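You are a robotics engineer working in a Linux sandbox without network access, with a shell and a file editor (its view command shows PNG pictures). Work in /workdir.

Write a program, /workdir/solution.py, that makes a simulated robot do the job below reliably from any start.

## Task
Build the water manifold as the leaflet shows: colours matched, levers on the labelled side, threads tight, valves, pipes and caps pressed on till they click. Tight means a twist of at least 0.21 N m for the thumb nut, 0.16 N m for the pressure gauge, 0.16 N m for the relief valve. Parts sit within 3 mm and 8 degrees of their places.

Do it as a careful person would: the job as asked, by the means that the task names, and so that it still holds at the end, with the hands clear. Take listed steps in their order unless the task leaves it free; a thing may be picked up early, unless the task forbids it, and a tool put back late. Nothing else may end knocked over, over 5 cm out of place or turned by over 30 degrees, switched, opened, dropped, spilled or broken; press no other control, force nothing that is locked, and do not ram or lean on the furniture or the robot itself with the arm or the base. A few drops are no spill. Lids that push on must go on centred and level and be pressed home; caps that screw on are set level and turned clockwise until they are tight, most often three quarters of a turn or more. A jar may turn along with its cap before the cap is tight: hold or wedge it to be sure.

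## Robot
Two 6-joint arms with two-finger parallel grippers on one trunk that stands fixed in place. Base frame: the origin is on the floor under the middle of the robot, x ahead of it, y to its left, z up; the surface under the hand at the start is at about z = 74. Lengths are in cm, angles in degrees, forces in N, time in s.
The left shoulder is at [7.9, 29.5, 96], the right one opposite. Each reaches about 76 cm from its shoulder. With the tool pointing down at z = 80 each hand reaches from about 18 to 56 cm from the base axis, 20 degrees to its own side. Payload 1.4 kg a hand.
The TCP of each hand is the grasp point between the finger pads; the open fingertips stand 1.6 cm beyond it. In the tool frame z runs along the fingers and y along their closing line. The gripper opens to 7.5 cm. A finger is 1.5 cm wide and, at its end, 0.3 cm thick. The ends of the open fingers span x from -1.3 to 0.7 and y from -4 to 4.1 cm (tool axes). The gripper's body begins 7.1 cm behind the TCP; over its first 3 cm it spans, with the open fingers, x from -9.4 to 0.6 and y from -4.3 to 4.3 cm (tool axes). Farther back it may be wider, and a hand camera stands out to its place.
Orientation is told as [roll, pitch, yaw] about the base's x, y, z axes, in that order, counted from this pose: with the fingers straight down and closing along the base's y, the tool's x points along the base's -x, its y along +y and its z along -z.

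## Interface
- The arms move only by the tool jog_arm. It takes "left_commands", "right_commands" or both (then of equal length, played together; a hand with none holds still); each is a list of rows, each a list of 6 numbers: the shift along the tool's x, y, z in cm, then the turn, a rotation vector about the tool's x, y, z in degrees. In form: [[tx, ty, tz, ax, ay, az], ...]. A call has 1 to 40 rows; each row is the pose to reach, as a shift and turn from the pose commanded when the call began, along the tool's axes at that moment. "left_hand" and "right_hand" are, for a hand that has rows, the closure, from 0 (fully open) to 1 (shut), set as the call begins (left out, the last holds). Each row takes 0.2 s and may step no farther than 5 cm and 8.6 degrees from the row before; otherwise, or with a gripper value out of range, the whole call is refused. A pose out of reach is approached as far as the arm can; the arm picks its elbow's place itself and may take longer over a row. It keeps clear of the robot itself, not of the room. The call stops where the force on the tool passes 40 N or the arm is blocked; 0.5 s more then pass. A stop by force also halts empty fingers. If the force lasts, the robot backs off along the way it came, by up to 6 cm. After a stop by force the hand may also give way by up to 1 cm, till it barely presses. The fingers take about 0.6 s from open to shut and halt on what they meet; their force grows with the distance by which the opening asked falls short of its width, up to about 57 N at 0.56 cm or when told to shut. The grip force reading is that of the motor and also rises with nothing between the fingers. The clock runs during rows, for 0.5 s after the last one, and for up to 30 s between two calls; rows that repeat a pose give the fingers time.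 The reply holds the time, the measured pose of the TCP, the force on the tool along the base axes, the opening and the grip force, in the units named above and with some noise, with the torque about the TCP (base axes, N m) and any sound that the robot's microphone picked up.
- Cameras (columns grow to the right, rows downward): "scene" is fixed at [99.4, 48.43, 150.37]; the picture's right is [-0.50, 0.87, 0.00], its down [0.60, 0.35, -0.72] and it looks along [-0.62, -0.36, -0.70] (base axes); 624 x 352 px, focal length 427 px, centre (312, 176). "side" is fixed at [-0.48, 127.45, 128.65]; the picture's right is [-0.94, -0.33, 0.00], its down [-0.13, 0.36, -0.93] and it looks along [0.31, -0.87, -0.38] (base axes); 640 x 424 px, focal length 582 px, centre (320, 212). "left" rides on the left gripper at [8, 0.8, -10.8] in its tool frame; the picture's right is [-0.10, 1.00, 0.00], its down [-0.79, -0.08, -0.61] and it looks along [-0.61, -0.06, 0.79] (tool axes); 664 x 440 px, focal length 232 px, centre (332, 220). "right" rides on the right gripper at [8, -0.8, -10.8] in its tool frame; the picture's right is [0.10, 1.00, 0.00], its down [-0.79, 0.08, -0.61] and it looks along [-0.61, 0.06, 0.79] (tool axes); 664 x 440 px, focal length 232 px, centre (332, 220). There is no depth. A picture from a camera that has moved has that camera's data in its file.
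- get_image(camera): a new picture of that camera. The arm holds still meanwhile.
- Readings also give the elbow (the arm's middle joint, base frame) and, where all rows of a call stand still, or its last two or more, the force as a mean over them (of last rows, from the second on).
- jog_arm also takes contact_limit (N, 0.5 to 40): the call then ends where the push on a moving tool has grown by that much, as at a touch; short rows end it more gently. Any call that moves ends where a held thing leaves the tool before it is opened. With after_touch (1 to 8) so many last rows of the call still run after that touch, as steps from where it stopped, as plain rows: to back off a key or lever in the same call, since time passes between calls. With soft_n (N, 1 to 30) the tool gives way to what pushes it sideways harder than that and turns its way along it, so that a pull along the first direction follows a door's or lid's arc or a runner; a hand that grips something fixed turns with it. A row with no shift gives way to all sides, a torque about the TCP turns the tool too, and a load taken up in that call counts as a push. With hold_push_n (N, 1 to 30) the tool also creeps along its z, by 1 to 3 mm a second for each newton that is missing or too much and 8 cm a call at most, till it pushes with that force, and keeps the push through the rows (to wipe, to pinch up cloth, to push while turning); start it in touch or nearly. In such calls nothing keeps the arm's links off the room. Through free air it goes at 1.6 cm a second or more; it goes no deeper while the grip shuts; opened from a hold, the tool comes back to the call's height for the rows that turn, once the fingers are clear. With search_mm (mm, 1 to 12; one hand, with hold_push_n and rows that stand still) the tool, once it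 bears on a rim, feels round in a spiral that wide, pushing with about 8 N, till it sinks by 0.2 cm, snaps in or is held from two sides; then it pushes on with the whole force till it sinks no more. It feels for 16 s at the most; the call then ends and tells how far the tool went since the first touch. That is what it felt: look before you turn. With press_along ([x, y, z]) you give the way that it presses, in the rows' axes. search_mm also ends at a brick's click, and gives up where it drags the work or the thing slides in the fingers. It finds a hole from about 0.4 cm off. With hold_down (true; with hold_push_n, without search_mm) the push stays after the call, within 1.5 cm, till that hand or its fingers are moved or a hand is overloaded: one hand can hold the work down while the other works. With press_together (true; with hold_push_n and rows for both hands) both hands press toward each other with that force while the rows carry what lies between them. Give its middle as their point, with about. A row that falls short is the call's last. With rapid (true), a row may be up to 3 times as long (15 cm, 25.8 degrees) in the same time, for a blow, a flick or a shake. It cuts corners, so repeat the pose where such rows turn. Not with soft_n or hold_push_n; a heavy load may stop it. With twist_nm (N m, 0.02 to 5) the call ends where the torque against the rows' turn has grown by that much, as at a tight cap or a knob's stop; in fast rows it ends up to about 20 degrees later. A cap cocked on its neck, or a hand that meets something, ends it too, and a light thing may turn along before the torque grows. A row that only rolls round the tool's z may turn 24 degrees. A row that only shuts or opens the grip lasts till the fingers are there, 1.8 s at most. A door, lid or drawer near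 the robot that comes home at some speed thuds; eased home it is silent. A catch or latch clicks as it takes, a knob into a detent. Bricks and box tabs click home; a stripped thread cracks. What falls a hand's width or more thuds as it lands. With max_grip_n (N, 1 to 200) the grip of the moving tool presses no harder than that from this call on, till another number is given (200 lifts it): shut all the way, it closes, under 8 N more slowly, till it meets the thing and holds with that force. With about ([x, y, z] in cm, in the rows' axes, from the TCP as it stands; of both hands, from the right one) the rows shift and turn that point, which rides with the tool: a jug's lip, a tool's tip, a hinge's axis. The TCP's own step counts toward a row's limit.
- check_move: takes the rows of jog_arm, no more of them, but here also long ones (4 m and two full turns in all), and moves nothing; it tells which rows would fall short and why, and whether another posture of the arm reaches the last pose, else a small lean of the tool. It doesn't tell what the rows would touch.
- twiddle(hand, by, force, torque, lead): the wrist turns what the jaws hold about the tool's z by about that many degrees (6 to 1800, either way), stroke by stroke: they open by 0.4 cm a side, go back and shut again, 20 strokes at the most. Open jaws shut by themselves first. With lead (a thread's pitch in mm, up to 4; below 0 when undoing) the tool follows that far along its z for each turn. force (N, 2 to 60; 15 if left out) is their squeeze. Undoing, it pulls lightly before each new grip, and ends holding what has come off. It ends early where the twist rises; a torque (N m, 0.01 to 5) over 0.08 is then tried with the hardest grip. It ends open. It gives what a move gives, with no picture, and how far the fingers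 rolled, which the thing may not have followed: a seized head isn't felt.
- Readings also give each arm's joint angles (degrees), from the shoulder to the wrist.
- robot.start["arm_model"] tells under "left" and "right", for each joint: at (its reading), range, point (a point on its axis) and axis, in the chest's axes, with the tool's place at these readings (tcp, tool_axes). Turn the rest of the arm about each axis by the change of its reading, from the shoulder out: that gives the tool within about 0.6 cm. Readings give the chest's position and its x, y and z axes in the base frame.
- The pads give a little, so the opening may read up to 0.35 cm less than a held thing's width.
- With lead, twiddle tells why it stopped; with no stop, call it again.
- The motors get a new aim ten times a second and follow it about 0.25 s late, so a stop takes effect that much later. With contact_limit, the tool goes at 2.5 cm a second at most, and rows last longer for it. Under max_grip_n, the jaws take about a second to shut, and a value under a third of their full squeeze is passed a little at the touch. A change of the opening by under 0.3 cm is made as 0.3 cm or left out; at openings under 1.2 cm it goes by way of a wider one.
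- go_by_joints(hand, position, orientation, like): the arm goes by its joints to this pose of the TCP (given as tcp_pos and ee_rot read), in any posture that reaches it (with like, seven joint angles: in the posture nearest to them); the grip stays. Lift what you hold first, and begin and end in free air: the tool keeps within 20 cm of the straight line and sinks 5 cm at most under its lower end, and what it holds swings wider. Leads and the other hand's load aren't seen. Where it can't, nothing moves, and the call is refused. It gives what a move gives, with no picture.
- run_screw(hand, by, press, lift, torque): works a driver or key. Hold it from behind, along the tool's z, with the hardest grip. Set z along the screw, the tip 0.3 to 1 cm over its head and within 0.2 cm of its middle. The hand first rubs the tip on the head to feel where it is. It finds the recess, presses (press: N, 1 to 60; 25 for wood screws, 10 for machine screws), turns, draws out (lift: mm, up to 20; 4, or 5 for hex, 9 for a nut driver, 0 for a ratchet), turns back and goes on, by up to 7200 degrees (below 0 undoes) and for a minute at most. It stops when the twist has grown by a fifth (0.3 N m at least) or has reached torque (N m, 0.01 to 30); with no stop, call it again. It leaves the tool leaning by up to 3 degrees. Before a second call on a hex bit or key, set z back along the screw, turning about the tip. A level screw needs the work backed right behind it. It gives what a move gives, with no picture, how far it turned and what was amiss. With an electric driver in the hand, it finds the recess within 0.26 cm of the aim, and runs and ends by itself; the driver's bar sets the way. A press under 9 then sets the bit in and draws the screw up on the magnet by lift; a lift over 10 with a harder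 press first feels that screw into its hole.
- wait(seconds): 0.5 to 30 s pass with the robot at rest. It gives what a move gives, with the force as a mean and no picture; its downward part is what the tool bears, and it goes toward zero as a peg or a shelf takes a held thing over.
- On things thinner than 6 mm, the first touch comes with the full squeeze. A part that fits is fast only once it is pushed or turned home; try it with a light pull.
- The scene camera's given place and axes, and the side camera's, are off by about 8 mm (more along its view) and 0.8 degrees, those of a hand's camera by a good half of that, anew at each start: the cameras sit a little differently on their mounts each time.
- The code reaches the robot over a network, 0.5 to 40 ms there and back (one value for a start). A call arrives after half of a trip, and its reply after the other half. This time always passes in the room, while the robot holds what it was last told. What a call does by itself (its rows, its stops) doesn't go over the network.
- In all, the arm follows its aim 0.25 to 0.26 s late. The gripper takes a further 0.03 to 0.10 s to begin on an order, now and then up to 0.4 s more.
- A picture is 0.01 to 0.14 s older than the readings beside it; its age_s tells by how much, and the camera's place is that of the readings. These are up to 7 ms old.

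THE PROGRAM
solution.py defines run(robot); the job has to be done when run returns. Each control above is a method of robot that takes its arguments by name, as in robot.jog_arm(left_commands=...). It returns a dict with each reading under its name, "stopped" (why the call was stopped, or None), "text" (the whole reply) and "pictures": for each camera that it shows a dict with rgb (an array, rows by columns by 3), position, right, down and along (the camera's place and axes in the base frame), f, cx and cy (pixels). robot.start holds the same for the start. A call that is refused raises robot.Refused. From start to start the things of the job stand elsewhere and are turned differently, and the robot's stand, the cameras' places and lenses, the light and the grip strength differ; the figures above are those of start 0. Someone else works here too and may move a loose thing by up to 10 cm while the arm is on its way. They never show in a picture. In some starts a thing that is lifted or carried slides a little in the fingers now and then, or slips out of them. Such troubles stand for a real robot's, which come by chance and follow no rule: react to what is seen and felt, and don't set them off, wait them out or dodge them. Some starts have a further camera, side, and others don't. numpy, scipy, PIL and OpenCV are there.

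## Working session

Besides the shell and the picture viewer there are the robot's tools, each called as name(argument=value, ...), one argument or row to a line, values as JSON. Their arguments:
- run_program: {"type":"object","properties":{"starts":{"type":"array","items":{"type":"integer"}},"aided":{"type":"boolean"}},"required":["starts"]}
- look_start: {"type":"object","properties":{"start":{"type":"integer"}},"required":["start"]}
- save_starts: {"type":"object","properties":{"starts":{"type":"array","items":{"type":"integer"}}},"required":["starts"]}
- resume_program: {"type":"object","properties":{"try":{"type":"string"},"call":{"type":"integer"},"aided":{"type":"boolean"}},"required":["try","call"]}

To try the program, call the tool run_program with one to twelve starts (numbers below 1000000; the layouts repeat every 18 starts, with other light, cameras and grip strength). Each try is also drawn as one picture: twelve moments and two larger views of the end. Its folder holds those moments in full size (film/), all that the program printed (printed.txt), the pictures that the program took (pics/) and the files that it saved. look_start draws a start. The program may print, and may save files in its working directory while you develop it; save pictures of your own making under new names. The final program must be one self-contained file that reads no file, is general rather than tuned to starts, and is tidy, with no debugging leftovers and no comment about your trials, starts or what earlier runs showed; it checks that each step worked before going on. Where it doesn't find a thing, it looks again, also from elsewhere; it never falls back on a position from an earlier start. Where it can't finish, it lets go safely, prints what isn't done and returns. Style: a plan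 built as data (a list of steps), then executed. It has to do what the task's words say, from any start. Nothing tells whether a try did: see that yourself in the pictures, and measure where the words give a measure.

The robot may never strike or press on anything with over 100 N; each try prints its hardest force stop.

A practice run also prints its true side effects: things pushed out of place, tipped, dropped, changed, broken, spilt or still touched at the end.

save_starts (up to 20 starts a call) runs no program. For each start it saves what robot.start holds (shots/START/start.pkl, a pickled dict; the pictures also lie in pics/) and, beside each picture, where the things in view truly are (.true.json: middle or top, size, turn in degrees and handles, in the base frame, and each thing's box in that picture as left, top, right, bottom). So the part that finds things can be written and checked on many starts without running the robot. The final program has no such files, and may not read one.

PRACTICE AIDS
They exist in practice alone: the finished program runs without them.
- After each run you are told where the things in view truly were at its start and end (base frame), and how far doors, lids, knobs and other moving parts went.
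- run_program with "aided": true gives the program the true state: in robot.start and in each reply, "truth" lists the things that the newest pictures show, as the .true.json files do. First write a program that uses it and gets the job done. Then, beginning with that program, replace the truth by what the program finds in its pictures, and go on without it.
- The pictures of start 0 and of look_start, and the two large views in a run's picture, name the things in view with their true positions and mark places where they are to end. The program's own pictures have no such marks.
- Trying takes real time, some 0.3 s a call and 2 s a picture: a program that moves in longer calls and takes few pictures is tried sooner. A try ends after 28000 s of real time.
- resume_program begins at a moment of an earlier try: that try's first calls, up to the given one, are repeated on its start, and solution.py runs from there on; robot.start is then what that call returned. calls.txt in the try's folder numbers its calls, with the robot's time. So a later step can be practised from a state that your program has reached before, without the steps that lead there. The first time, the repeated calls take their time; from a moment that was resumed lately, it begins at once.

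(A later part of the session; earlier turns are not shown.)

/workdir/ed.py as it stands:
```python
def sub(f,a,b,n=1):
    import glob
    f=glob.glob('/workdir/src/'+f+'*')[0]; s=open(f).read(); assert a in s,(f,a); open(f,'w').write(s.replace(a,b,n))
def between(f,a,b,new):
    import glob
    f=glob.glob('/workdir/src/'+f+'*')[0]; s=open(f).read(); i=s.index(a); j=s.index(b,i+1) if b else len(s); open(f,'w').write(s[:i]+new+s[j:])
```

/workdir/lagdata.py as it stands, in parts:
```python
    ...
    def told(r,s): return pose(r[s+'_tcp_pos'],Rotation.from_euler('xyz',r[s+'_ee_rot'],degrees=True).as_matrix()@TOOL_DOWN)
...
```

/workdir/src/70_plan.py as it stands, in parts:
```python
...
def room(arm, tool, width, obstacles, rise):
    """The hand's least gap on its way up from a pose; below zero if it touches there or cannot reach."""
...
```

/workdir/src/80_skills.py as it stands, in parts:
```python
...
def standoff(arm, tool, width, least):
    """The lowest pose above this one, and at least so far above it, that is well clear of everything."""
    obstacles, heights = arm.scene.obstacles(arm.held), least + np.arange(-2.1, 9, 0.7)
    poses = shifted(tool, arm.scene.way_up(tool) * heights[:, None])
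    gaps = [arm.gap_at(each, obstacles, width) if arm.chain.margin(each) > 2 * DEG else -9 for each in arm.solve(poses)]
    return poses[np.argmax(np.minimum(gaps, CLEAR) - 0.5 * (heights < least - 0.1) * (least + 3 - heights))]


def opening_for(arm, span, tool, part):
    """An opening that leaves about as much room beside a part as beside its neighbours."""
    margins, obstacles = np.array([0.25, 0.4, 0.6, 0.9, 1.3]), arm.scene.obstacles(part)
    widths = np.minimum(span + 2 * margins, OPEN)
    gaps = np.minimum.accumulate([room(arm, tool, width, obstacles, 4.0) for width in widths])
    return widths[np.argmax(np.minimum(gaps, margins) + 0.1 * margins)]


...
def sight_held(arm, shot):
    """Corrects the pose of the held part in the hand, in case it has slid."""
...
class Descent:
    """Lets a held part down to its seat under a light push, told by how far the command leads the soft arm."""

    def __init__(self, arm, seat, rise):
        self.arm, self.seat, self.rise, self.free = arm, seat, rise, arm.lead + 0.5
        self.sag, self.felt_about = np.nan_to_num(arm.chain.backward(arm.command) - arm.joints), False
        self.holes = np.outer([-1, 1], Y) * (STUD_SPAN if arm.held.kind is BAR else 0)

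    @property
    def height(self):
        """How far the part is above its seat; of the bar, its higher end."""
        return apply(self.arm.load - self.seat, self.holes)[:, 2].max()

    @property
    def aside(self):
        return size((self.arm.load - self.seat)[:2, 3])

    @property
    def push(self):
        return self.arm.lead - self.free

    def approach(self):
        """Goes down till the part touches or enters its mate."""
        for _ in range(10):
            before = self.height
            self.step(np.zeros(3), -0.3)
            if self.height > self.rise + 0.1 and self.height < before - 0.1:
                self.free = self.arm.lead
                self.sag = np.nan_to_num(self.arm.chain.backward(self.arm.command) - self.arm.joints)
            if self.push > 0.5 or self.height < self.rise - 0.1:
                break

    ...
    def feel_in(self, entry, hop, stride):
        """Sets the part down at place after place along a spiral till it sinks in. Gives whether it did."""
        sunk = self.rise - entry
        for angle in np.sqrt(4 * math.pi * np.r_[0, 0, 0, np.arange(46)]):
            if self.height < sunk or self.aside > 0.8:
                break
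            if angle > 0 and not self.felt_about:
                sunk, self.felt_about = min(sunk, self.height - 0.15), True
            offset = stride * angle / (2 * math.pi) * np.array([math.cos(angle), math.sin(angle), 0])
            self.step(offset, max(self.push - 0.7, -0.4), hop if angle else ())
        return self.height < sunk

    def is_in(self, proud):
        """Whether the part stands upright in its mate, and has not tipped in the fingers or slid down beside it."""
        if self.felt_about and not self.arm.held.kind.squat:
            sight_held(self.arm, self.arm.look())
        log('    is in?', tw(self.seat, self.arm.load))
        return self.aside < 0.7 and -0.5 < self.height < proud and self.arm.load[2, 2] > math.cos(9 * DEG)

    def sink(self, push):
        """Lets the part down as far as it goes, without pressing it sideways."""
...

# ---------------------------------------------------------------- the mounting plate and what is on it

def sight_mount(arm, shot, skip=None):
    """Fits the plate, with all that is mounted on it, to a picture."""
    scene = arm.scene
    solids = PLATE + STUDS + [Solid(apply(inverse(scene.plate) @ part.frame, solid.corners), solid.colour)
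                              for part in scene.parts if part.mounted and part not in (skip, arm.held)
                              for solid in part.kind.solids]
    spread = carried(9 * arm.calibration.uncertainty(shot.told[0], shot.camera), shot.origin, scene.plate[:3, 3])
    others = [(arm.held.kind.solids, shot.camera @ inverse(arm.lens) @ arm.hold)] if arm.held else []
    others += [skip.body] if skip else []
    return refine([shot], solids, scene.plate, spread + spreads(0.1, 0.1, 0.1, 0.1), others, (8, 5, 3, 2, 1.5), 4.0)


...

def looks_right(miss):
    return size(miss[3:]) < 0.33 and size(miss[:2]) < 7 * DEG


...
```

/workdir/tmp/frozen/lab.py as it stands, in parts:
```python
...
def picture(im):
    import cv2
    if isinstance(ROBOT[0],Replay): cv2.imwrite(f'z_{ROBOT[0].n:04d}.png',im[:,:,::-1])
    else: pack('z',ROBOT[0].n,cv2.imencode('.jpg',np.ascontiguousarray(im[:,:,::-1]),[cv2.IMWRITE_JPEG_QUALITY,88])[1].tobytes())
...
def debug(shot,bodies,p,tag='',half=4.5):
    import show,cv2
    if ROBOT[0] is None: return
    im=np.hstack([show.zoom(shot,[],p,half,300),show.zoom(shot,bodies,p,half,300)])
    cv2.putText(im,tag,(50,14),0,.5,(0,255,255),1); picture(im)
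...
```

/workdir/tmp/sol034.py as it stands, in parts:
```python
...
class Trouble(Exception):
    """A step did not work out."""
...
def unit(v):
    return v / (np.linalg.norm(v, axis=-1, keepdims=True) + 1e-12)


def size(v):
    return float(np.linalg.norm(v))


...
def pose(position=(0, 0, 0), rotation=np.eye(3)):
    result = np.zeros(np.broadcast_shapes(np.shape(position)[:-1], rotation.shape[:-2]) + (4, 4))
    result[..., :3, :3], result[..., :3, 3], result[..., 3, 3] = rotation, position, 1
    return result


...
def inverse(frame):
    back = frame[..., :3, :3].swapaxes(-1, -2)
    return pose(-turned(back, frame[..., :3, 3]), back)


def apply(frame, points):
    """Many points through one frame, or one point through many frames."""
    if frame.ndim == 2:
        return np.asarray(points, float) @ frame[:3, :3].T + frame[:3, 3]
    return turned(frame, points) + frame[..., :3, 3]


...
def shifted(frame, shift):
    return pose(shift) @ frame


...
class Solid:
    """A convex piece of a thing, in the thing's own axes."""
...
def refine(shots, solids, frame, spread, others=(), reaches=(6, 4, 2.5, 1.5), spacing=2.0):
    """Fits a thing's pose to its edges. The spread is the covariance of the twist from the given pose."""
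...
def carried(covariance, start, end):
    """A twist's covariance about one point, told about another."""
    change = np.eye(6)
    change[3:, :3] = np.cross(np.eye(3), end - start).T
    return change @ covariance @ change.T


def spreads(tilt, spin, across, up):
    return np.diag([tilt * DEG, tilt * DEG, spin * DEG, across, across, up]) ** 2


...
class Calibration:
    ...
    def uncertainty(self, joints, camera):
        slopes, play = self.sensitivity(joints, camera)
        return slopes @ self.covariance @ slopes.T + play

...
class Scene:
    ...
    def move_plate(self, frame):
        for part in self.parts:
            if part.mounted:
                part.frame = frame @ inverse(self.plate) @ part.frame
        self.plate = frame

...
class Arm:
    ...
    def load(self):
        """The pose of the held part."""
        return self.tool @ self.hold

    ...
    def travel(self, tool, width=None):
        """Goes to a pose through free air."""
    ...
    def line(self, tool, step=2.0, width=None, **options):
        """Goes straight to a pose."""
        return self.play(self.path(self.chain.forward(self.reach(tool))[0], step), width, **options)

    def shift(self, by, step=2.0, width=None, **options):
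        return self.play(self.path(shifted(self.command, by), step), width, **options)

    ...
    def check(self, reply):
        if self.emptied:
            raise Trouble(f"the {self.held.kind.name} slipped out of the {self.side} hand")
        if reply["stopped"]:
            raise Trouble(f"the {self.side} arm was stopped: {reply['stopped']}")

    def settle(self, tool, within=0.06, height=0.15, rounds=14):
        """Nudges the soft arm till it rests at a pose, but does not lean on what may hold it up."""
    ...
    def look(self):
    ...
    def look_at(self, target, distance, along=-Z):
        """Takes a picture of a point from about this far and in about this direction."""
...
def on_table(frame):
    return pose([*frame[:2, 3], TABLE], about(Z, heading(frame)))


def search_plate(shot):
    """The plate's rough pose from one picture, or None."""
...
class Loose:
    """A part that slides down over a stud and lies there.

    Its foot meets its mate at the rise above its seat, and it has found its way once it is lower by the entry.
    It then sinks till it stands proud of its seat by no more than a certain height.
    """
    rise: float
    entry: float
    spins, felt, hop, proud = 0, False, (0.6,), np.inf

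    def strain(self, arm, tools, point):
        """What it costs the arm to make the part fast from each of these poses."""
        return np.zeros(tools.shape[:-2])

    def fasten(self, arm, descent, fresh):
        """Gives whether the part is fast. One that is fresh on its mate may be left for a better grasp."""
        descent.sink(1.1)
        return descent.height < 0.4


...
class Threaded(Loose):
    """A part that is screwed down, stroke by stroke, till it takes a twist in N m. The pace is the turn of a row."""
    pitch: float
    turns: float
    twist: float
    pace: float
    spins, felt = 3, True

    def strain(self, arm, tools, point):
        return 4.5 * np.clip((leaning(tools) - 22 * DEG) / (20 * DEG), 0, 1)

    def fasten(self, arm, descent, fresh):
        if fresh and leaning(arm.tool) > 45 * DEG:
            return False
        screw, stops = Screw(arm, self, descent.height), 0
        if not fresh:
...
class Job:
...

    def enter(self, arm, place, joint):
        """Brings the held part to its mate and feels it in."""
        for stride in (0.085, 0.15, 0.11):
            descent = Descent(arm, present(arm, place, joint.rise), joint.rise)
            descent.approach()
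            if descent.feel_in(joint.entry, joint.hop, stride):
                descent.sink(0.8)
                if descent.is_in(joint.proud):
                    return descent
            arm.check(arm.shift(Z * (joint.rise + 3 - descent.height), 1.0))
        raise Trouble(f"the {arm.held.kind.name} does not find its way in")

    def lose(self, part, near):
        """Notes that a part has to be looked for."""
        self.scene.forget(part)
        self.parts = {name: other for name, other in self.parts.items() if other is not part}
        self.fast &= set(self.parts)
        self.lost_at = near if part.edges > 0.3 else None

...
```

```bash
cd /workdir && ./py - <<'E'
from ed import *
sub('80','''    gaps = np.minimum.accumulate([room(arm, tool, width, obstacles, 4.0) for width in widths])
    return widths[np.argmax(np.minimum(gaps, margins) + 0.1 * margins)]
''','''    gaps = np.array([room(arm, tool, width, obstacles, 4.0) for width in widths])
    gaps[1:] = np.minimum.accumulate(gaps[1:])
    return widths[np.argmax(np.minimum(gaps, margins) + 0.1 * margins) if gaps.max() > 0 else 1]
''')
sub('80','''    def approach(self):''','''    @property
    def caught(self):
        """Whether the mate holds the part from the side so that the soft wrist is bent over."""
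        return self.arm.load[2, 2] < math.cos(4.5 * DEG)

    def approach(self):''')
sub('80','''            if self.height < sunk or self.aside > 0.8:
                break''','''            if self.height < sunk or self.aside > 0.8 or self.caught:
                break''')
sub('80','''        return self.height < sunk

    def is_in(self, proud):''','''        return self.height < sunk or self.caught

    def is_in(self, lowest, proud):''')
sub('80','''        return self.aside < 0.7 and -0.5 < self.height < proud and''','''        return self.aside < 0.7 and lowest < self.height < proud and''')
sub('85','''    It then sinks till it stands proud of its seat by no more than a certain height.
''','''    It then sinks to a height over its seat that lies between the lowest and the proud one.
''')
sub('85','''    spins, felt, hop, proud = 0, False, (0.6,), np.inf''','''    spins, felt, hop, lowest, proud = 0, False, (0.6,), -0.5, np.inf''')
sub('85','''    spins, felt = 3, True
''','''    spins, felt, lowest = 3, True, 0.25
''')
between('90','''    def enter(self''','''    def lose(''','''    def enter(self, arm, place, joint):
        """Brings the held part to its mate and feels it in. A part that will not come up again is in as well."""
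        for again, stride in enumerate((0.085, 0.15, 0.11)):
            descent = Descent(arm, present(arm, place, joint.rise, again > 0), joint.rise)
            descent.approach()
            if descent.feel_in(joint.entry, joint.hop, stride):
                descent.sink(0.8)
                if descent.is_in(joint.lowest, joint.proud):
                    return descent
            arm.check(arm.shift(Z * (joint.rise + 3 - descent.height), 1.0))
            if descent.height < joint.rise + 0.9:
                descent.sink(0.8)
                return descent
        raise Trouble(f"the {arm.held.kind.name} does not find its way in")

''')
between('80','''def sight_mount(''','''def looks_right''','''def mount_solids(arm, skip=None):
    """The plate with all that is mounted on it, in the plate's axes."""
    scene = arm.scene
    return PLATE + STUDS + [Solid(apply(inverse(scene.plate) @ part.frame, solid.corners), solid.colour)
                            for part in scene.parts if part.mounted and part not in (skip, arm.held)
                            for solid in part.kind.solids]


def held_bodies(arm, shot):
    return [(arm.held.kind.solids, shot.camera @ inverse(arm.lens) @ arm.hold)] if arm.held else []


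def sight_mount(arm, shot, skip=None):
    """Fits the plate, with all that is mounted on it, to a picture."""
    plate, others = arm.scene.plate, held_bodies(arm, shot) + ([skip.body] if skip else [])
    spread = carried(9 * arm.calibration.uncertainty(shot.told[0], shot.camera), shot.origin, plate[:3, 3])
    return refine([shot], mount_solids(arm, skip), plate, spread + spreads(0.1, 0.1, 0.1, 0.1), others, WIDE_REACHES, 4.0)


def find_plate(arm):
    """Looks for the plate afresh, as it may have been moved. Its long sides alone do not tell where it is along them."""
    scene, solids = arm.scene, mount_solids(arm)
    for along in ((0.4, 0, -1), (0.3, -0.5, -1), (0.3, 0.5, -1)):
        shot = arm.look_at(scene.plate[:3, 3], 30, unit(np.array(along)))
        fits = [refine([shot], solids, guess @ pose(Y * slide), spreads(0.3, 3, 0.7, 0.15), held_bodies(arm, shot),
                       WIDE_REACHES, 4.0)
                for guess in (scene.plate, search_plate(shot)) if guess is not None for slide in range(-3, 4)]
        fit = max(fits, key=lambda each: each.hits)
        log('  plate', fit.hits, round(fit.share, 2), tw(scene.plate, fit.frame), [each.hits for each in fits])
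        if fit.hits > 30 and fit.share > 0.5:
            return scene.move_plate(on_table(fit.frame))
    raise Trouble("the mounting plate is not to be seen")


def present(arm, place, rise, in_doubt):
    """Brings the held part right over its mate. The place is told in the plate's axes. Gives the seat's pose."""
    scene = arm.scene
    for fresh in (in_doubt, True):
        if fresh:
            find_plate(arm)
        arm.travel(standoff(arm, shifted(scene.plate @ place, Z * rise) @ inverse(arm.hold), arm.width, 2.1))
        for close in (False, True):
            shot = arm.look()
            sight_held(arm, shot)
            fit = sight_mount(arm, shot)
            seat = fit.frame @ place
            log('  mount', fit.hits, fit.total, tw(scene.plate @ place, seat))
            debug(shot, [(PLATE + STUDS, fit.frame), (arm.held.kind.solids, arm.load)] + [(p.kind.solids, fit.frame @ inverse(arm.scene.plate) @ p.frame) for p in arm.scene.parts if p.mounted], shifted(seat, Z * rise)[:3, 3], 'mount') if close else 0
            if not fresh and (fit.share < 0.4 < fit.total / 100 or size((seat - scene.plate @ place)[:2, 3]) > 0.6):
                break
            tool = shifted(seat, Z * (rise + 0.9)) @ inverse(arm.hold)
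            if not close:
                arm.check(arm.line(tool, 1.0))
            arm.settle(tool, 0.06 if close else 0.15, 0.25)
        else:
            return seat


''')
sub('80','''# ---------------------------------------------------------------- the mounting plate and what is on it
''','''# ---------------------------------------------------------------- the mounting plate and what is on it

WIDE_REACHES = (8, 5, 3, 2, 1.5)

''')
E
sleep 420; cat tmp/h3a.txt tmp/h3b.txt | grep -v "^ \|Trace"; grep -h "  plate [0-9]" runs/03[0-4]_*/dbg.txt | grep -v "view" | wc -l; grep  "  plate [0-9]" runs/03[0-4]_*/dbg.txt | grep -v "view" | cut -d/ -f2,3 | sed 's/dbg.txt://' | head -50
```

```text
FileNotFoundError: [Errno 2] No such file or directory: '/workdir/runs/034_start120/ck_120.pkl'
valve 4: the green lever valve is not where it was
valve 4: the green lever valve is not where it was
valve 4: the green lever valve is not where it was
valve 4: the green lever valve is not where it was
122 1362 green lever valve fit 32 now 32 g 72 93 [-1.17 -2.32 -0.78 -0.46  0.04  1.12]
valve 4: the green lever valve is not where it was
pipe 1: the blue pipe is not where it was
pipe 1: the fingers do not get down to the blue pipe
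pipe 1: the blue pipe is not where it was
pipe 1: the blue pipe is not where it was
pipe 2: the red pipe is not where it was
pipe 2: the left arm was stopped: a row fell short
pipe 2: the fingers did not shut on the red pipe as they should
pipe 2: the left arm was stopped: a row fell short
pipe 2: the red pipe slipped out of the right hand
pipe 2: the red pipe is not where it was
pipe 2: the red pipe does not find its way in
pipe 2: the red pipe is not where it was
cap 1: the fingers do not get down to the test cap
cap 1: the fingers do not get down to the test cap
034_start122 ended 2565 TimeUp()
thumb nut at the far end: the thumb nut is not where it was
pressure gauge: the fingers lost the pressure gauge
relief valve: the fingers do not get down to the relief valve
124 845 relief valve fit 5 now 46 g 58 85 [-0.26  2.61  0.05 -0.19  0.03  0.84]
124 853 relief valve fit 34 now 36 g 57 81 [-0.16  0.44  0.05 -0.33  0.02  0.83]
124 882 relief valve fit 31 now 30 g 50 80 [-0.11  0.21  0.22 -0.3   0.03  0.77]
relief valve: the relief valve does not find its way in
relief valve: the fingers lost the relief valve
relief valve: the relief valve is not where it was
relief valve: the fingers lost the relief valve
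relief valve: the relief valve is not where it was
relief valve: the fingers lost the relief valve
relief valve: the relief valve is not where it was
relief valve: the fingers lost the relief valve
relief valve: the relief valve is not where it was
valve 4: the green lever valve slipped out of the left hand
valve 4: the green lever valve slipped out of the right hand
pipe 1: the blue pipe slipped out of the right hand
pipe 1: the fingers do not get down to the blue pipe
034_start124 ended 2561 TimeUp()
spacer at the inlet end: the spacer sleeve is not where it was
126 1431 red pipe fit 24 now 24 g 39 45 [-0.56 -1.93  0.05 -0.74  0.09  1.01]
pipe 3: the white pipe does not find its way in
pipe 3: the white pipe is not where it was
034_start121 done 2056
FileNotFoundError: [Errno 2] No such file or directory: '/workdir/runs/034_start123/ck_120.pkl'
125 779 relief valve fit 54 now 52 g 82 93 [ 0.15 -2.64  0.24 -0.15  0.01  0.31]
valve 1: the fingers do not get down to the blue lever valve
valve 4: the left arm was stopped: a row fell short
034_start125 done 1972
FileNotFoundError: [Errno 2] No such file or directory: '/workdir/runs/034_start127/ck_120.pkl'
034_start129 done 1498
valve 1: the fingers do not get down to the blue lever valve
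pipe 4: the green pipe is not where it was
034_start131 done 1780
22
030_start55/[1523]   plate 105 0.85 [-0.02 -0.03  0.62 -0.17  0.1  -0.09]
030_start55/[1529]   plate 106 0.87 [ 0.02  0.07  0.11 -0.03  0.01 -0.1 ]
030_start57/[1069]   plate 0 0.0 [0. 0. 0. 0. 0. 0.]
030_start57/[1069]   plate 45 0.78 [ 0.12  0.02  4.99  8.76 20.2   0.08]
031_start73/[1290]   plate 145 0.94 [ 0.04  0.18  0.37  0.18  0.16 -0.09]
032_start101/[158]   plate 128 0.82 [-0.29  0.08 -0.12 -0.39  0.22 -0.1 ]
032_start101/[240]   plate 144 0.75 [ 0.06 -0.08  0.25  0.73  0.79  0.11]
034_start124/[885]   plate 81 0.46 [ 0.   -0.01  0.05 -0.11 -0.    0.01]
034_start124/[885]   plate 31 0.16 [-0.01  0.    1.41 -3.26  1.86 -0.01]
034_start124/[888]   plate 0 0.0 [0. 0. 0. 0. 0. 0.]
034_start124/[891]   plate 0 0.0 [ 0.    0.   -0.73  0.26 -0.01  0.  ]
034_start124/[891]   plate 81 0.75 [ 0.04  0.02 -7.7  -2.19  5.86 -0.16]
034_start124/[964]   plate 75 0.77 [ 0.    0.   -0.05  0.03 -0.    0.  ]
034_start124/[1071]   plate 72 0.77 [-0.   -0.    0.01 -0.03  0.   -0.  ]
034_start124/[1104]   plate 114 0.9 [-0.14  0.08 -0.09  0.14 -0.03 -0.14]
034_start124/[1176]   plate 121 0.72 [-0.28  0.09  0.22 -0.16  0.23 -0.08]
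034_start124/[1217]   plate 119 0.93 [-0.16  0.09 -0.2   0.17 -0.03 -0.15]
034_start124/[1429]   plate 118 0.71 [-0.18  0.04  0.26 -0.15  0.02 -0.03]
034_start124/[1473]   plate 114 0.9 [-0.13  0.08 -0.26  0.17 -0.03 -0.14]
034_start124/[1578]   plate 119 0.87 [-0.03  0.07  0.01  0.05  0.14 -0.15]
034_start124/[1648]   plate 86 0.98 [ 0.04 -0.02  0.09 -0.05  1.2   0.03]
034_start128/[1041]   plate 69 0.95 [ 0.   -0.01 -2.85 -0.99 -0.11 -0.01]
```

```bash
cd /workdir && ps aux | grep -v grep | grep "py" | head; ls; ls src; wc -l src/*; cat build.sh; grep -n "grasp.width" lab.py tmp/smoke.py
```

```text
__pycache__
ba.py
ba2.py
build.sh
colours.py
data.py
dev.py
drops.txt
ed.py
em.py
em2.py
final.py
geo.py
kin.py
lab.py
lagdata.py
lg
mk.py
pics
py
rec.py
recal.py
resume.txt
runs
shots
show.py
sol.py
solution.py
src
start0
tmp
unpack.py
zs.py
10_geometry.py
20_solids.py
25_parts.py
27_colours.py
30_vision.py
35_detect.py
40_arm.py
45_scene.py
50_motion.py
60_world.py
70_plan.py
80_skills.py
85_joints.py
90_job.py
   132 src/10_geometry.py
    69 src/20_solids.py
   187 src/25_parts.py
    33 src/27_colours.py
   224 src/30_vision.py
   278 src/35_detect.py
   150 src/40_arm.py
   115 src/45_scene.py
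   264 src/50_motion.py
   246 src/60_world.py
   297 src/70_plan.py
   369 src/80_skills.py
   199 src/85_joints.py
   300 src/90_job.py
  2863 total
#!/bin/bash
cd /workdir; cat src/*.py > sol.py; python3 -m py_compile sol.py
lab.py:94:def carry_text(c): return f"{c.arm.side[0]} w{c.grasp.width} {lean(c.start@c.grasp.frame)}>{lean(c.end@c.grasp.frame)}"+(' SHOVE' if c.shove else '')+('' if c.final else f" stop{c.end[:2,3].round()}{'u' if c.end[2,2]>.9 else ''}")
tmp/smoke.py:52:def th(arm,part,grasp): R.grip=grasp.width; real['take_hold'](arm,part,grasp)
```

```bash
cd /workdir && cat src/80_skills.py
```

```text
# ---------------------------------------------------------------- picking up and putting down

PINCH = np.array([PAD_MIDDLE, 0, FINGERTIP - 0.7])


class Gone(Trouble):
    """A part is not where it was thought to be."""


def standoff(arm, tool, width, least):
    """The lowest pose above this one, and at least so far above it, that is well clear of everything."""
    obstacles, heights = arm.scene.obstacles(arm.held), least + np.arange(-2.1, 9, 0.7)
    poses = shifted(tool, arm.scene.way_up(tool) * heights[:, None])
    gaps = [arm.gap_at(each, obstacles, width) if arm.chain.margin(each) > 2 * DEG else -9 for each in arm.solve(poses)]
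    return poses[np.argmax(np.minimum(gaps, CLEAR) - 0.5 * (heights < least - 0.1) * (least + 3 - heights))]


def opening_for(arm, span, tool, part):
    """An opening that leaves about as much room beside a part as beside its neighbours."""
    margins, obstacles = np.array([0.25, 0.4, 0.6, 0.9, 1.3]), arm.scene.obstacles(part)
    widths = np.minimum(span + 2 * margins, OPEN)
    gaps = np.array([room(arm, tool, width, obstacles, 4.0) for width in widths])
    gaps[1:] = np.minimum.accumulate(gaps[1:])
    return widths[np.argmax(np.minimum(gaps, margins) + 0.1 * margins) if gaps.max() > 0 else 1]


def headroom(part, tool):
    """How far the tool must rise from a grasp for its fingertips to be over the part."""
    return apply(part.frame, part.kind.skin)[:, 2].max() + 0.6 - apply(tool, Z * FINGERTIP)[2]


def reach_down(arm, part, grasp):
    """Looks at a part closely and puts the open fingers round it."""
    scene, name = arm.scene, part.kind.name
    above = headroom(part, part.frame @ grasp.frame)
    arm.travel(standoff(arm, part.frame @ grasp.frame, OPEN, above + 2.0), OPEN)
    shots = [arm.look()]
    seen = track(shots, scene, part)
    if seen is None:
        shots = [arm.look_at(part.centre, 20)]
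        seen = track(shots, scene, part)
        arm.travel(standoff(arm, part.frame @ grasp.frame, OPEN, above + 2.0))
    debug(shots[-1], [part.body], part.centre, 'hover')
    if seen is False:
        raise Gone(f"the {name} is not where it was")
    if not part.mounted and second_thought(shots[-1], scene, part):
        raise Trouble(f"the {name} looks different from near")
    for other in scene.parts:
        if other is not part and not other.mounted and size(other.centre - part.centre) < 12:
            track(shots, scene, other, 1.0)
    width = opening_for(arm, grasp.span, part.frame @ grasp.frame, part)
    hover = shifted(part.frame @ grasp.frame, above * scene.way_up(part.frame @ grasp.frame))
    arm.check(arm.line(hover, width=width))
    arm.settle(hover, 0.12, 0.3)
    shots.append(arm.look())
    if not (track(shots, scene, part, 0.5, 0.4 if seen else 0.6) or seen and track(shots[1:], scene, part) is not False):
        raise Gone(f"the {name} is not where it was")
    tool = part.frame @ grasp.frame
    arm.check(arm.shift(tool[:3, 3] - arm.tool[:3, 3], 0.7))
    arm.settle(tool, 0.08, 0.08, 8)
    log('  down', tw(arm.tool, tool), 'open', round(width, 2), force(arm))
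    if size(twist_between(arm.tool, tool)[3:] / [0.4, 0.4, 0.7 if part.kind in (SPACER, CAP) else 0.4]) > 1:
        part.unsure = not part.mounted and part.kind is not BAR
        raise Trouble(f"the fingers do not get down to the {name}")


def take_hold(arm, part, grasp):
    """Shuts the fingers on the part that is between them."""
    tool = part.frame @ grasp.frame
    arm.play([arm.command] * 3, 0.0)
    log('  shut', arm.width, grasp.grip.width, tw(arm.tool, tool))
    if not -0.5 < arm.width - grasp.grip.width < 0.2 + grasp.grip.bulge:
        part.unsure = not part.mounted and part.kind is not BAR
        raise Trouble(f"the fingers did not shut on the {part.kind.name} as they should")
    slip = twist_between(pose(PINCH), inverse(arm.tool) @ tool @ pose(PINCH)) * [0, 1, 0, 1, 0, 1]
    arm.held, arm.held_width = part, arm.width
    arm.hold = nudged(pose(PINCH), slip) @ pose(-PINCH) @ inverse(grasp.frame)


def sight_held(arm, shot):
    """Corrects the pose of the held part in the hand, in case it has slid."""
    view, kind = copy.copy(shot), arm.held.kind
    view.camera, lever_shows = arm.lens, kind in VALVES.values() and abs(arm.hold[1, 0]) < 0.8

    def fit_from(hold, slide):
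        spread = np.diag([0.8 * DEG, 10 * slide * DEG, 0.8 * DEG, slide, 0.04, slide]) ** 2
        spread[:3, :3] += np.outer(hold[:3, 2], hold[:3, 2]) * ((5 if lever_shows else 1) * DEG) ** 2
        return refine([view], kind.solids, hold, carried(spread, PINCH, hold[:3, 3]), (), (6, 4, 2.5, 1.5))

    shifts = lattice(0.2, 7)[:, [0, 2, 1]]
    holds = swing(about(Y, np.arange(-40, 41, 5) * DEG), PINCH) @ arm.hold
    scores = np.array([likeness(view, kind, hold, view.open, shifts)[0] for hold in holds])
    scores -= 0.1 * dot(shifts, shifts) + 0.1 * abs(np.linspace(-1, 1, len(holds)))[:, None]
    best, shift = np.unravel_index(scores.argmax(), scores.shape)
    slid = shifted(holds[best], shifts[shift])
    slid = turn_lever(view, kind, slid, view.open) if lever_shows else slid
    fit, other = fit_from(arm.hold, 0.1), fit_from(slid, 0.25)
    log('  held', fit.hits, round(fit.share, 2), tw(arm.hold, fit.frame), '| other', other.hits, tw(arm.hold, other.frame), arm.width)
    swung = size(twist_between(arm.hold, other.frame)[:2])
    end_on = abs(other.frame[:3, 2] @ unit(apply(other.frame, kind.middle) - view.origin)) > 0.99 and not kind.squat
    if other.hits > (1.3 + 2 * swung * kind.squat) * fit.hits + 5 and other.share > 0.5 and not end_on:
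        fit = other
    debug(view, [(kind.solids, fit.frame)], apply(fit.frame, kind.middle), 'held') if fit is other or fit.share < .5 else 0
    if fit.share > 0.25:
        arm.hold = fit.frame


def lift(arm):
    """Raises the held part clear of what it stood on, and out from under the robot's beam."""
    under = BEAM_FRONT + 1.5 - apply(inverse(arm.scene.trunk) @ arm.load, arm.held.kind.skin)[:, 0].min()
    up = 2.5 * arm.scene.way_up(arm.tool)
    arm.check(arm.shift(up + max(under - up[0], 0) * X, 0.6))
    arm.check(arm.line(standoff(arm, arm.tool, arm.width, 2.1), 1.0))
    sight_held(arm, arm.look())


class Descent:
    """Lets a held part down to its seat under a light push, told by how far the command leads the soft arm."""

    def __init__(self, arm, seat, rise):
        self.arm, self.seat, self.rise, self.free = arm, seat, rise, arm.lead + 0.5
        self.sag, self.felt_about = np.nan_to_num(arm.chain.backward(arm.command) - arm.joints), False
        self.holes = np.outer([-1, 1], Y) * (STUD_SPAN if arm.held.kind is BAR else 0)

    @property
    def height(self):
        """How far the part is above its seat; of the bar, its higher end."""
        return apply(self.arm.load - self.seat, self.holes)[:, 2].max()

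    @property
    def aside(self):
        return size((self.arm.load - self.seat)[:2, 3])

    @property
    def push(self):
        return self.arm.lead - self.free

    @property
    def caught(self):
        """Whether the mate holds the part from the side so that the soft wrist is bent over."""
        return self.arm.load[2, 2] < math.cos(4.5 * DEG)

    def approach(self):
        """Goes down till the part touches or enters its mate."""
        for _ in range(10):
            before = self.height
            self.step(np.zeros(3), -0.3)
            if self.height > self.rise + 0.1 and self.height < before - 0.1:
                self.free = self.arm.lead
                self.sag = np.nan_to_num(self.arm.chain.backward(self.arm.command) - self.arm.joints)
            if self.push > 0.5 or self.height < self.rise - 0.1:
                break

    def step(self, offset, up, hop=()):
        """Moves towards an offset from the seat's axis and up by so much, by way of the heights of a hop."""
        arm = self.arm
        miss = twist_between(arm.load, shifted(self.seat, offset))
        aim = shifted(arm.command, [*np.clip(0.8 * miss[3:5], -0.25, 0.25), up])
        arm.check(arm.play([shifted(aim, height * Z) for height in (*hop, 0)]))
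        log('    step', offset[:2], tw(self.seat, arm.load), 'push', round(self.push, 2), force(arm), truth(arm))

    def feel_in(self, entry, hop, stride):
        """Sets the part down at place after place along a spiral till it sinks in. Gives whether it did."""
        sunk = self.rise - entry
        for angle in np.sqrt(4 * math.pi * np.r_[0, 0, 0, np.arange(46)]):
            if self.height < sunk or self.aside > 0.8 or self.caught:
                break
            if angle > 0 and not self.felt_about:
                sunk, self.felt_about = min(sunk, self.height - 0.15), True
            offset = stride * angle / (2 * math.pi) * np.array([math.cos(angle), math.sin(angle), 0])
            self.step(offset, max(self.push - 0.7, -0.4), hop if angle else ())
        return self.height < sunk or self.caught

    def is_in(self, lowest, proud):
        """Whether the part stands upright in its mate, and has not tipped in the fingers or slid down beside it."""
        if self.felt_about and not self.arm.held.kind.squat:
            sight_held(self.arm, self.arm.look())
        log('    is in?', tw(self.seat, self.arm.load))
        return self.aside < 0.7 and lowest < self.height < proud and self.arm.load[2, 2] > math.cos(9 * DEG)

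    def sink(self, push):
        """Lets the part down as far as it goes, without pressing it sideways."""
        for _ in range(14):
            arm, before = self.arm, self.height
            aside = (arm.told - arm.command)[:2, 3]
            arm.check(arm.shift([*0.5 * aside, self.push - min(max(before, 0) + 0.6, push)], 0.5))
            log('    sink', tw(self.seat, arm.load), 'push', round(self.push, 2), force(arm), truth(arm))
            if before - self.height < 0.06 and size(aside) < 0.3:
                break


def let_go(arm):
    """Takes the push off, opens the fingers and lifts them clear."""
    part, width = arm.held, arm.width
    arm.relax()
    part.frame, arm.held = part.frame if arm.emptied else arm.load, None
    span = max(width, 0 if part.kind is BAR else 2 * abs(apply(arm.hold, part.kind.skin)[:, 1]).max())
    arm.play([arm.command] * 2, opening_for(arm, span, arm.tool, part))
    arm.check(arm.shift(Z * (headroom(part, arm.tool) + 1.0), 0.8))


def set_down(arm, place):
    """Puts the held part down on the table."""
    part = arm.held
    arm.travel(standoff(arm, place @ inverse(arm.hold), arm.width, 2.1))
    sight_held(arm, arm.look())
    arm.check(arm.line(shifted(place, 0.9 * Z) @ inverse(arm.hold)))
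    arm.settle(shifted(place, 0.9 * Z) @ inverse(arm.hold), 0.2, 0.25, 8)
    descent = Descent(arm, place, 0.0)
    descent.approach()
    descent.sink(0.5)
    let_go(arm)
    part.frame = shifted(place, (part.frame - place)[:3, 3] * [1, 1, 0])
    part.unsure = part.kind.squat and unsteady(part.kind, place) or part.kind.propped(place)


def examine(arm, part):
    """Looks at a part that may have tumbled from three sides, to tell whether it is there and how it lies."""
    scene, area = arm.scene, part.centre + lattice(2.0, 1)
    outward = unit((part.centre - apply(arm.calibration.foot, arm.chain.points[0])) * [1, 1, 0])
    shots = [arm.look_at(part.centre, 17, unit(about(Z, aside * DEG) @ outward - Z)) for aside in (-80, 0, 80)]
    scene.forget(part)
    for propped in (None, part.kind):
        found = find_parts(shots, scene, area, True, propped)
        seen = next((each for each in found if each.kind is part.kind), None)
        if seen and seen.edges > 0.6:
            break
    debug_examine(shots, found, part)
    scene.parts += [each for each in found if each is not seen and each.edges > 0.6]
    if seen is None:
        raise Gone(f"the {part.kind.name} is not where it was")
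    part.frame, part.edges, part.unsure = seen.frame, max(seen.edges, part.edges), False
    if part.kind is CAP and wrong_way_round(shots, part):
        part.frame = part.frame @ swing(about(X, math.pi), CAP.middle)
    log('  examined', part.kind.name, part.centre, 'tilt', round(np.degrees(np.arccos(part.frame[2, 2].clip(-1, 1)))), 'propped' * int(part.kind.propped(part.frame)), round(seen.edges, 2), true_part(part))
    scene.parts.append(part)


# ---------------------------------------------------------------- the mounting plate and what is on it

WIDE_REACHES = (8, 5, 3, 2, 1.5)


def mount_solids(arm, skip=None):
    """The plate with all that is mounted on it, in the plate's axes."""
    scene = arm.scene
    return PLATE + STUDS + [Solid(apply(inverse(scene.plate) @ part.frame, solid.corners), solid.colour)
                            for part in scene.parts if part.mounted and part not in (skip, arm.held)
                            for solid in part.kind.solids]


def held_bodies(arm, shot):
    return [(arm.held.kind.solids, shot.camera @ inverse(arm.lens) @ arm.hold)] if arm.held else []


def sight_mount(arm, shot, skip=None):
    """Fits the plate, with all that is mounted on it, to a picture."""
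    plate, others = arm.scene.plate, held_bodies(arm, shot) + ([skip.body] if skip else [])
    spread = carried(9 * arm.calibration.uncertainty(shot.told[0], shot.camera), shot.origin, plate[:3, 3])
    return refine([shot], mount_solids(arm, skip), plate, spread + spreads(0.1, 0.1, 0.1, 0.1), others, WIDE_REACHES, 4.0)


def find_plate(arm):
    """Looks for the plate afresh, as it may have been moved. Its long sides alone do not tell where it is along them."""
    scene, solids = arm.scene, mount_solids(arm)
    for along in ((0.4, 0, -1), (0.3, -0.5, -1), (0.3, 0.5, -1)):
        shot = arm.look_at(scene.plate[:3, 3], 30, unit(np.array(along)))
        fits = [refine([shot], solids, guess @ pose(Y * slide), spreads(0.3, 3, 0.7, 0.15), held_bodies(arm, shot),
                       WIDE_REACHES, 4.0)
                for guess in (scene.plate, search_plate(shot)) if guess is not None for slide in range(-3, 4)]
        fit = max(fits, key=lambda each: each.hits)
        log('  plate', fit.hits, round(fit.share, 2), tw(scene.plate, fit.frame), [each.hits for each in fits])
        if fit.hits > 30 and fit.share > 0.5:
            return scene.move_plate(on_table(fit.frame))
    raise Trouble("the mounting plate is not to be seen")


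def present(arm, place, rise, in_doubt):
    """Brings the held part right over its mate. The place is told in the plate's axes. Gives the seat's pose."""
    scene = arm.scene
    for fresh in (in_doubt, True):
        if fresh:
            find_plate(arm)
        arm.travel(standoff(arm, shifted(scene.plate @ place, Z * rise) @ inverse(arm.hold), arm.width, 2.1))
        for close in (False, True):
            shot = arm.look()
            sight_held(arm, shot)
            fit = sight_mount(arm, shot)
            seat = fit.frame @ place
            log('  mount', fit.hits, fit.total, tw(scene.plate @ place, seat))
            debug(shot, [(PLATE + STUDS, fit.frame), (arm.held.kind.solids, arm.load)] + [(p.kind.solids, fit.frame @ inverse(arm.scene.plate) @ p.frame) for p in arm.scene.parts if p.mounted], shifted(seat, Z * rise)[:3, 3], 'mount') if close else 0
            if not fresh and (fit.share < 0.4 < fit.total / 100 or size((seat - scene.plate @ place)[:2, 3]) > 0.6):
                break
            tool = shifted(seat, Z * (rise + 0.9)) @ inverse(arm.hold)
            if not close:
                arm.check(arm.line(tool, 1.0))
            arm.settle(tool, 0.06 if close else 0.15, 0.25)
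        else:
            return seat


def looks_right(miss):
    return size(miss[3:]) < 0.33 and size(miss[:2]) < 7 * DEG


def sight_seated(arm, shot, part, place, starts, spin=0.01):
    """Fits a part on its mate to a picture, once from each of some twists from its place. Spin is in degrees."""
    scene, kind = arm.scene, part.kind
    shot.camera = scene.plate @ inverse(sight_mount(arm, shot, part).frame) @ shot.camera
    spread = spreads(0.3, 0.3, 0.1, 0.3) if kind is BAR else spreads(2, spin, 0.06, 0.3)
    return [refine([shot], kind.solids, nudged(scene.plate @ place, start), spread, scene.bodies(part), (4, 2.5, 1.5))
            for start in starts]


def inspect(arm, part, place, fast):
    """Measures a part that was just let go on its mate. Gives its twist from its place, or None if it is not there.

    It takes a second look, from another side, where the first one is poor or goes against what was felt.
    """
    miss = None
    for again in (False, True):
        shot = arm.look_at(part.centre, 16, unit(np.array([0.7, 0, -1]))) if again else arm.look()
        fits = sight_seated(arm, shot, part, place, np.outer([0, 0.5, 1.0], np.r_[0, 0, 0, Z]))
        fit = max(fits, key=lambda each: each.hits * (1.15 if fast and each is fits[0] else 1))
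        log('  inspect', [each.hits for each in fits], fit.total, tw(arm.scene.plate @ place, fit.frame), truth(arm, part.kind))
        debug(shot, [(part.kind.solids, fit.frame)], part.centre, 'inspect')
        if fit.hits > 12 and fit.share > 0.4:
            part.frame, miss = fit.frame, twist_between(arm.scene.plate @ place, fit.frame)
            if looks_right(miss) or not fast:
                break
    return miss


def lever_turn(arm, valve, place, tolerance):
    """By how much a valve is turned from its place, seen from the lever's side; from three places if it seems far off."""
    turns, spins = [], np.r_[0, -6, 6, -12, 12, -20:-90:-10, 20:90:10] * DEG
    for aside in (0, -0.5, 0.5):
        shot = arm.look_at(valve.centre, 17, unit(arm.scene.plate[:3, :3] @ [0.9, aside, -1]))
        fits = sight_seated(arm, shot, valve, place, np.outer(spins, np.r_[Z, 0, 0, 0]), 6)
        fit = max(fits, key=lambda each: each.hits * each.share * (1.1 if each is fits[0] else 1))
        log('  lever', fit.hits, fit.total, tw(arm.scene.plate @ place, fit.frame), 'from', shot.origin - valve.centre, true_yaw(valve.kind))
        debug(shot, [(valve.kind.solids, fit.frame)], valve.centre, 'lever')
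        if fit.hits > 25 and fit.share > 0.45:
            turns.append(twist_between(arm.scene.plate @ place, fit.frame)[2])
            if abs(turns[-1]) < tolerance - DEG:
                return turns[-1]
    if not turns:
        raise Trouble(f"the lever of the {valve.kind.name} is not to be seen")
    return np.median(turns)


def read_labels(arm, bar):
    """The colours of the labels under the bar's ports."""
    patch = np.c_[tuple(combinations([-1.3], np.linspace(-1, 1, 7), [1.5, 1.7, 1.9]))]
    odds = np.zeros((len(PORTS), len(LABELLED)))
    for aside in (0, 0.4, -0.4):
        shot = arm.look_at(bar.centre, 19, unit(bar.frame[:3, :3] @ [1, aside, -0.9]))
        shot.camera = arm.scene.plate @ inverse(sight_mount(arm, shot).frame) @ shot.camera
        for k, port in enumerate(PORTS):
            points = apply(bar.frame, patch + Y * port)
            odds[k] += [np.mean(shot.odds_at(colour, shot.project(points)) * shot.shows(points))
                        for colour in LABELLED.values()]
        ports, colours = linear_sum_assignment(-odds)
        log('  labels', odds.round(1).tolist())
        if np.sort(odds[ports, colours])[1] > 0.5:
            return [list(LABELLED)[colour] for colour in colours]
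    raise Trouble("the labels on the bar cannot be read")
```

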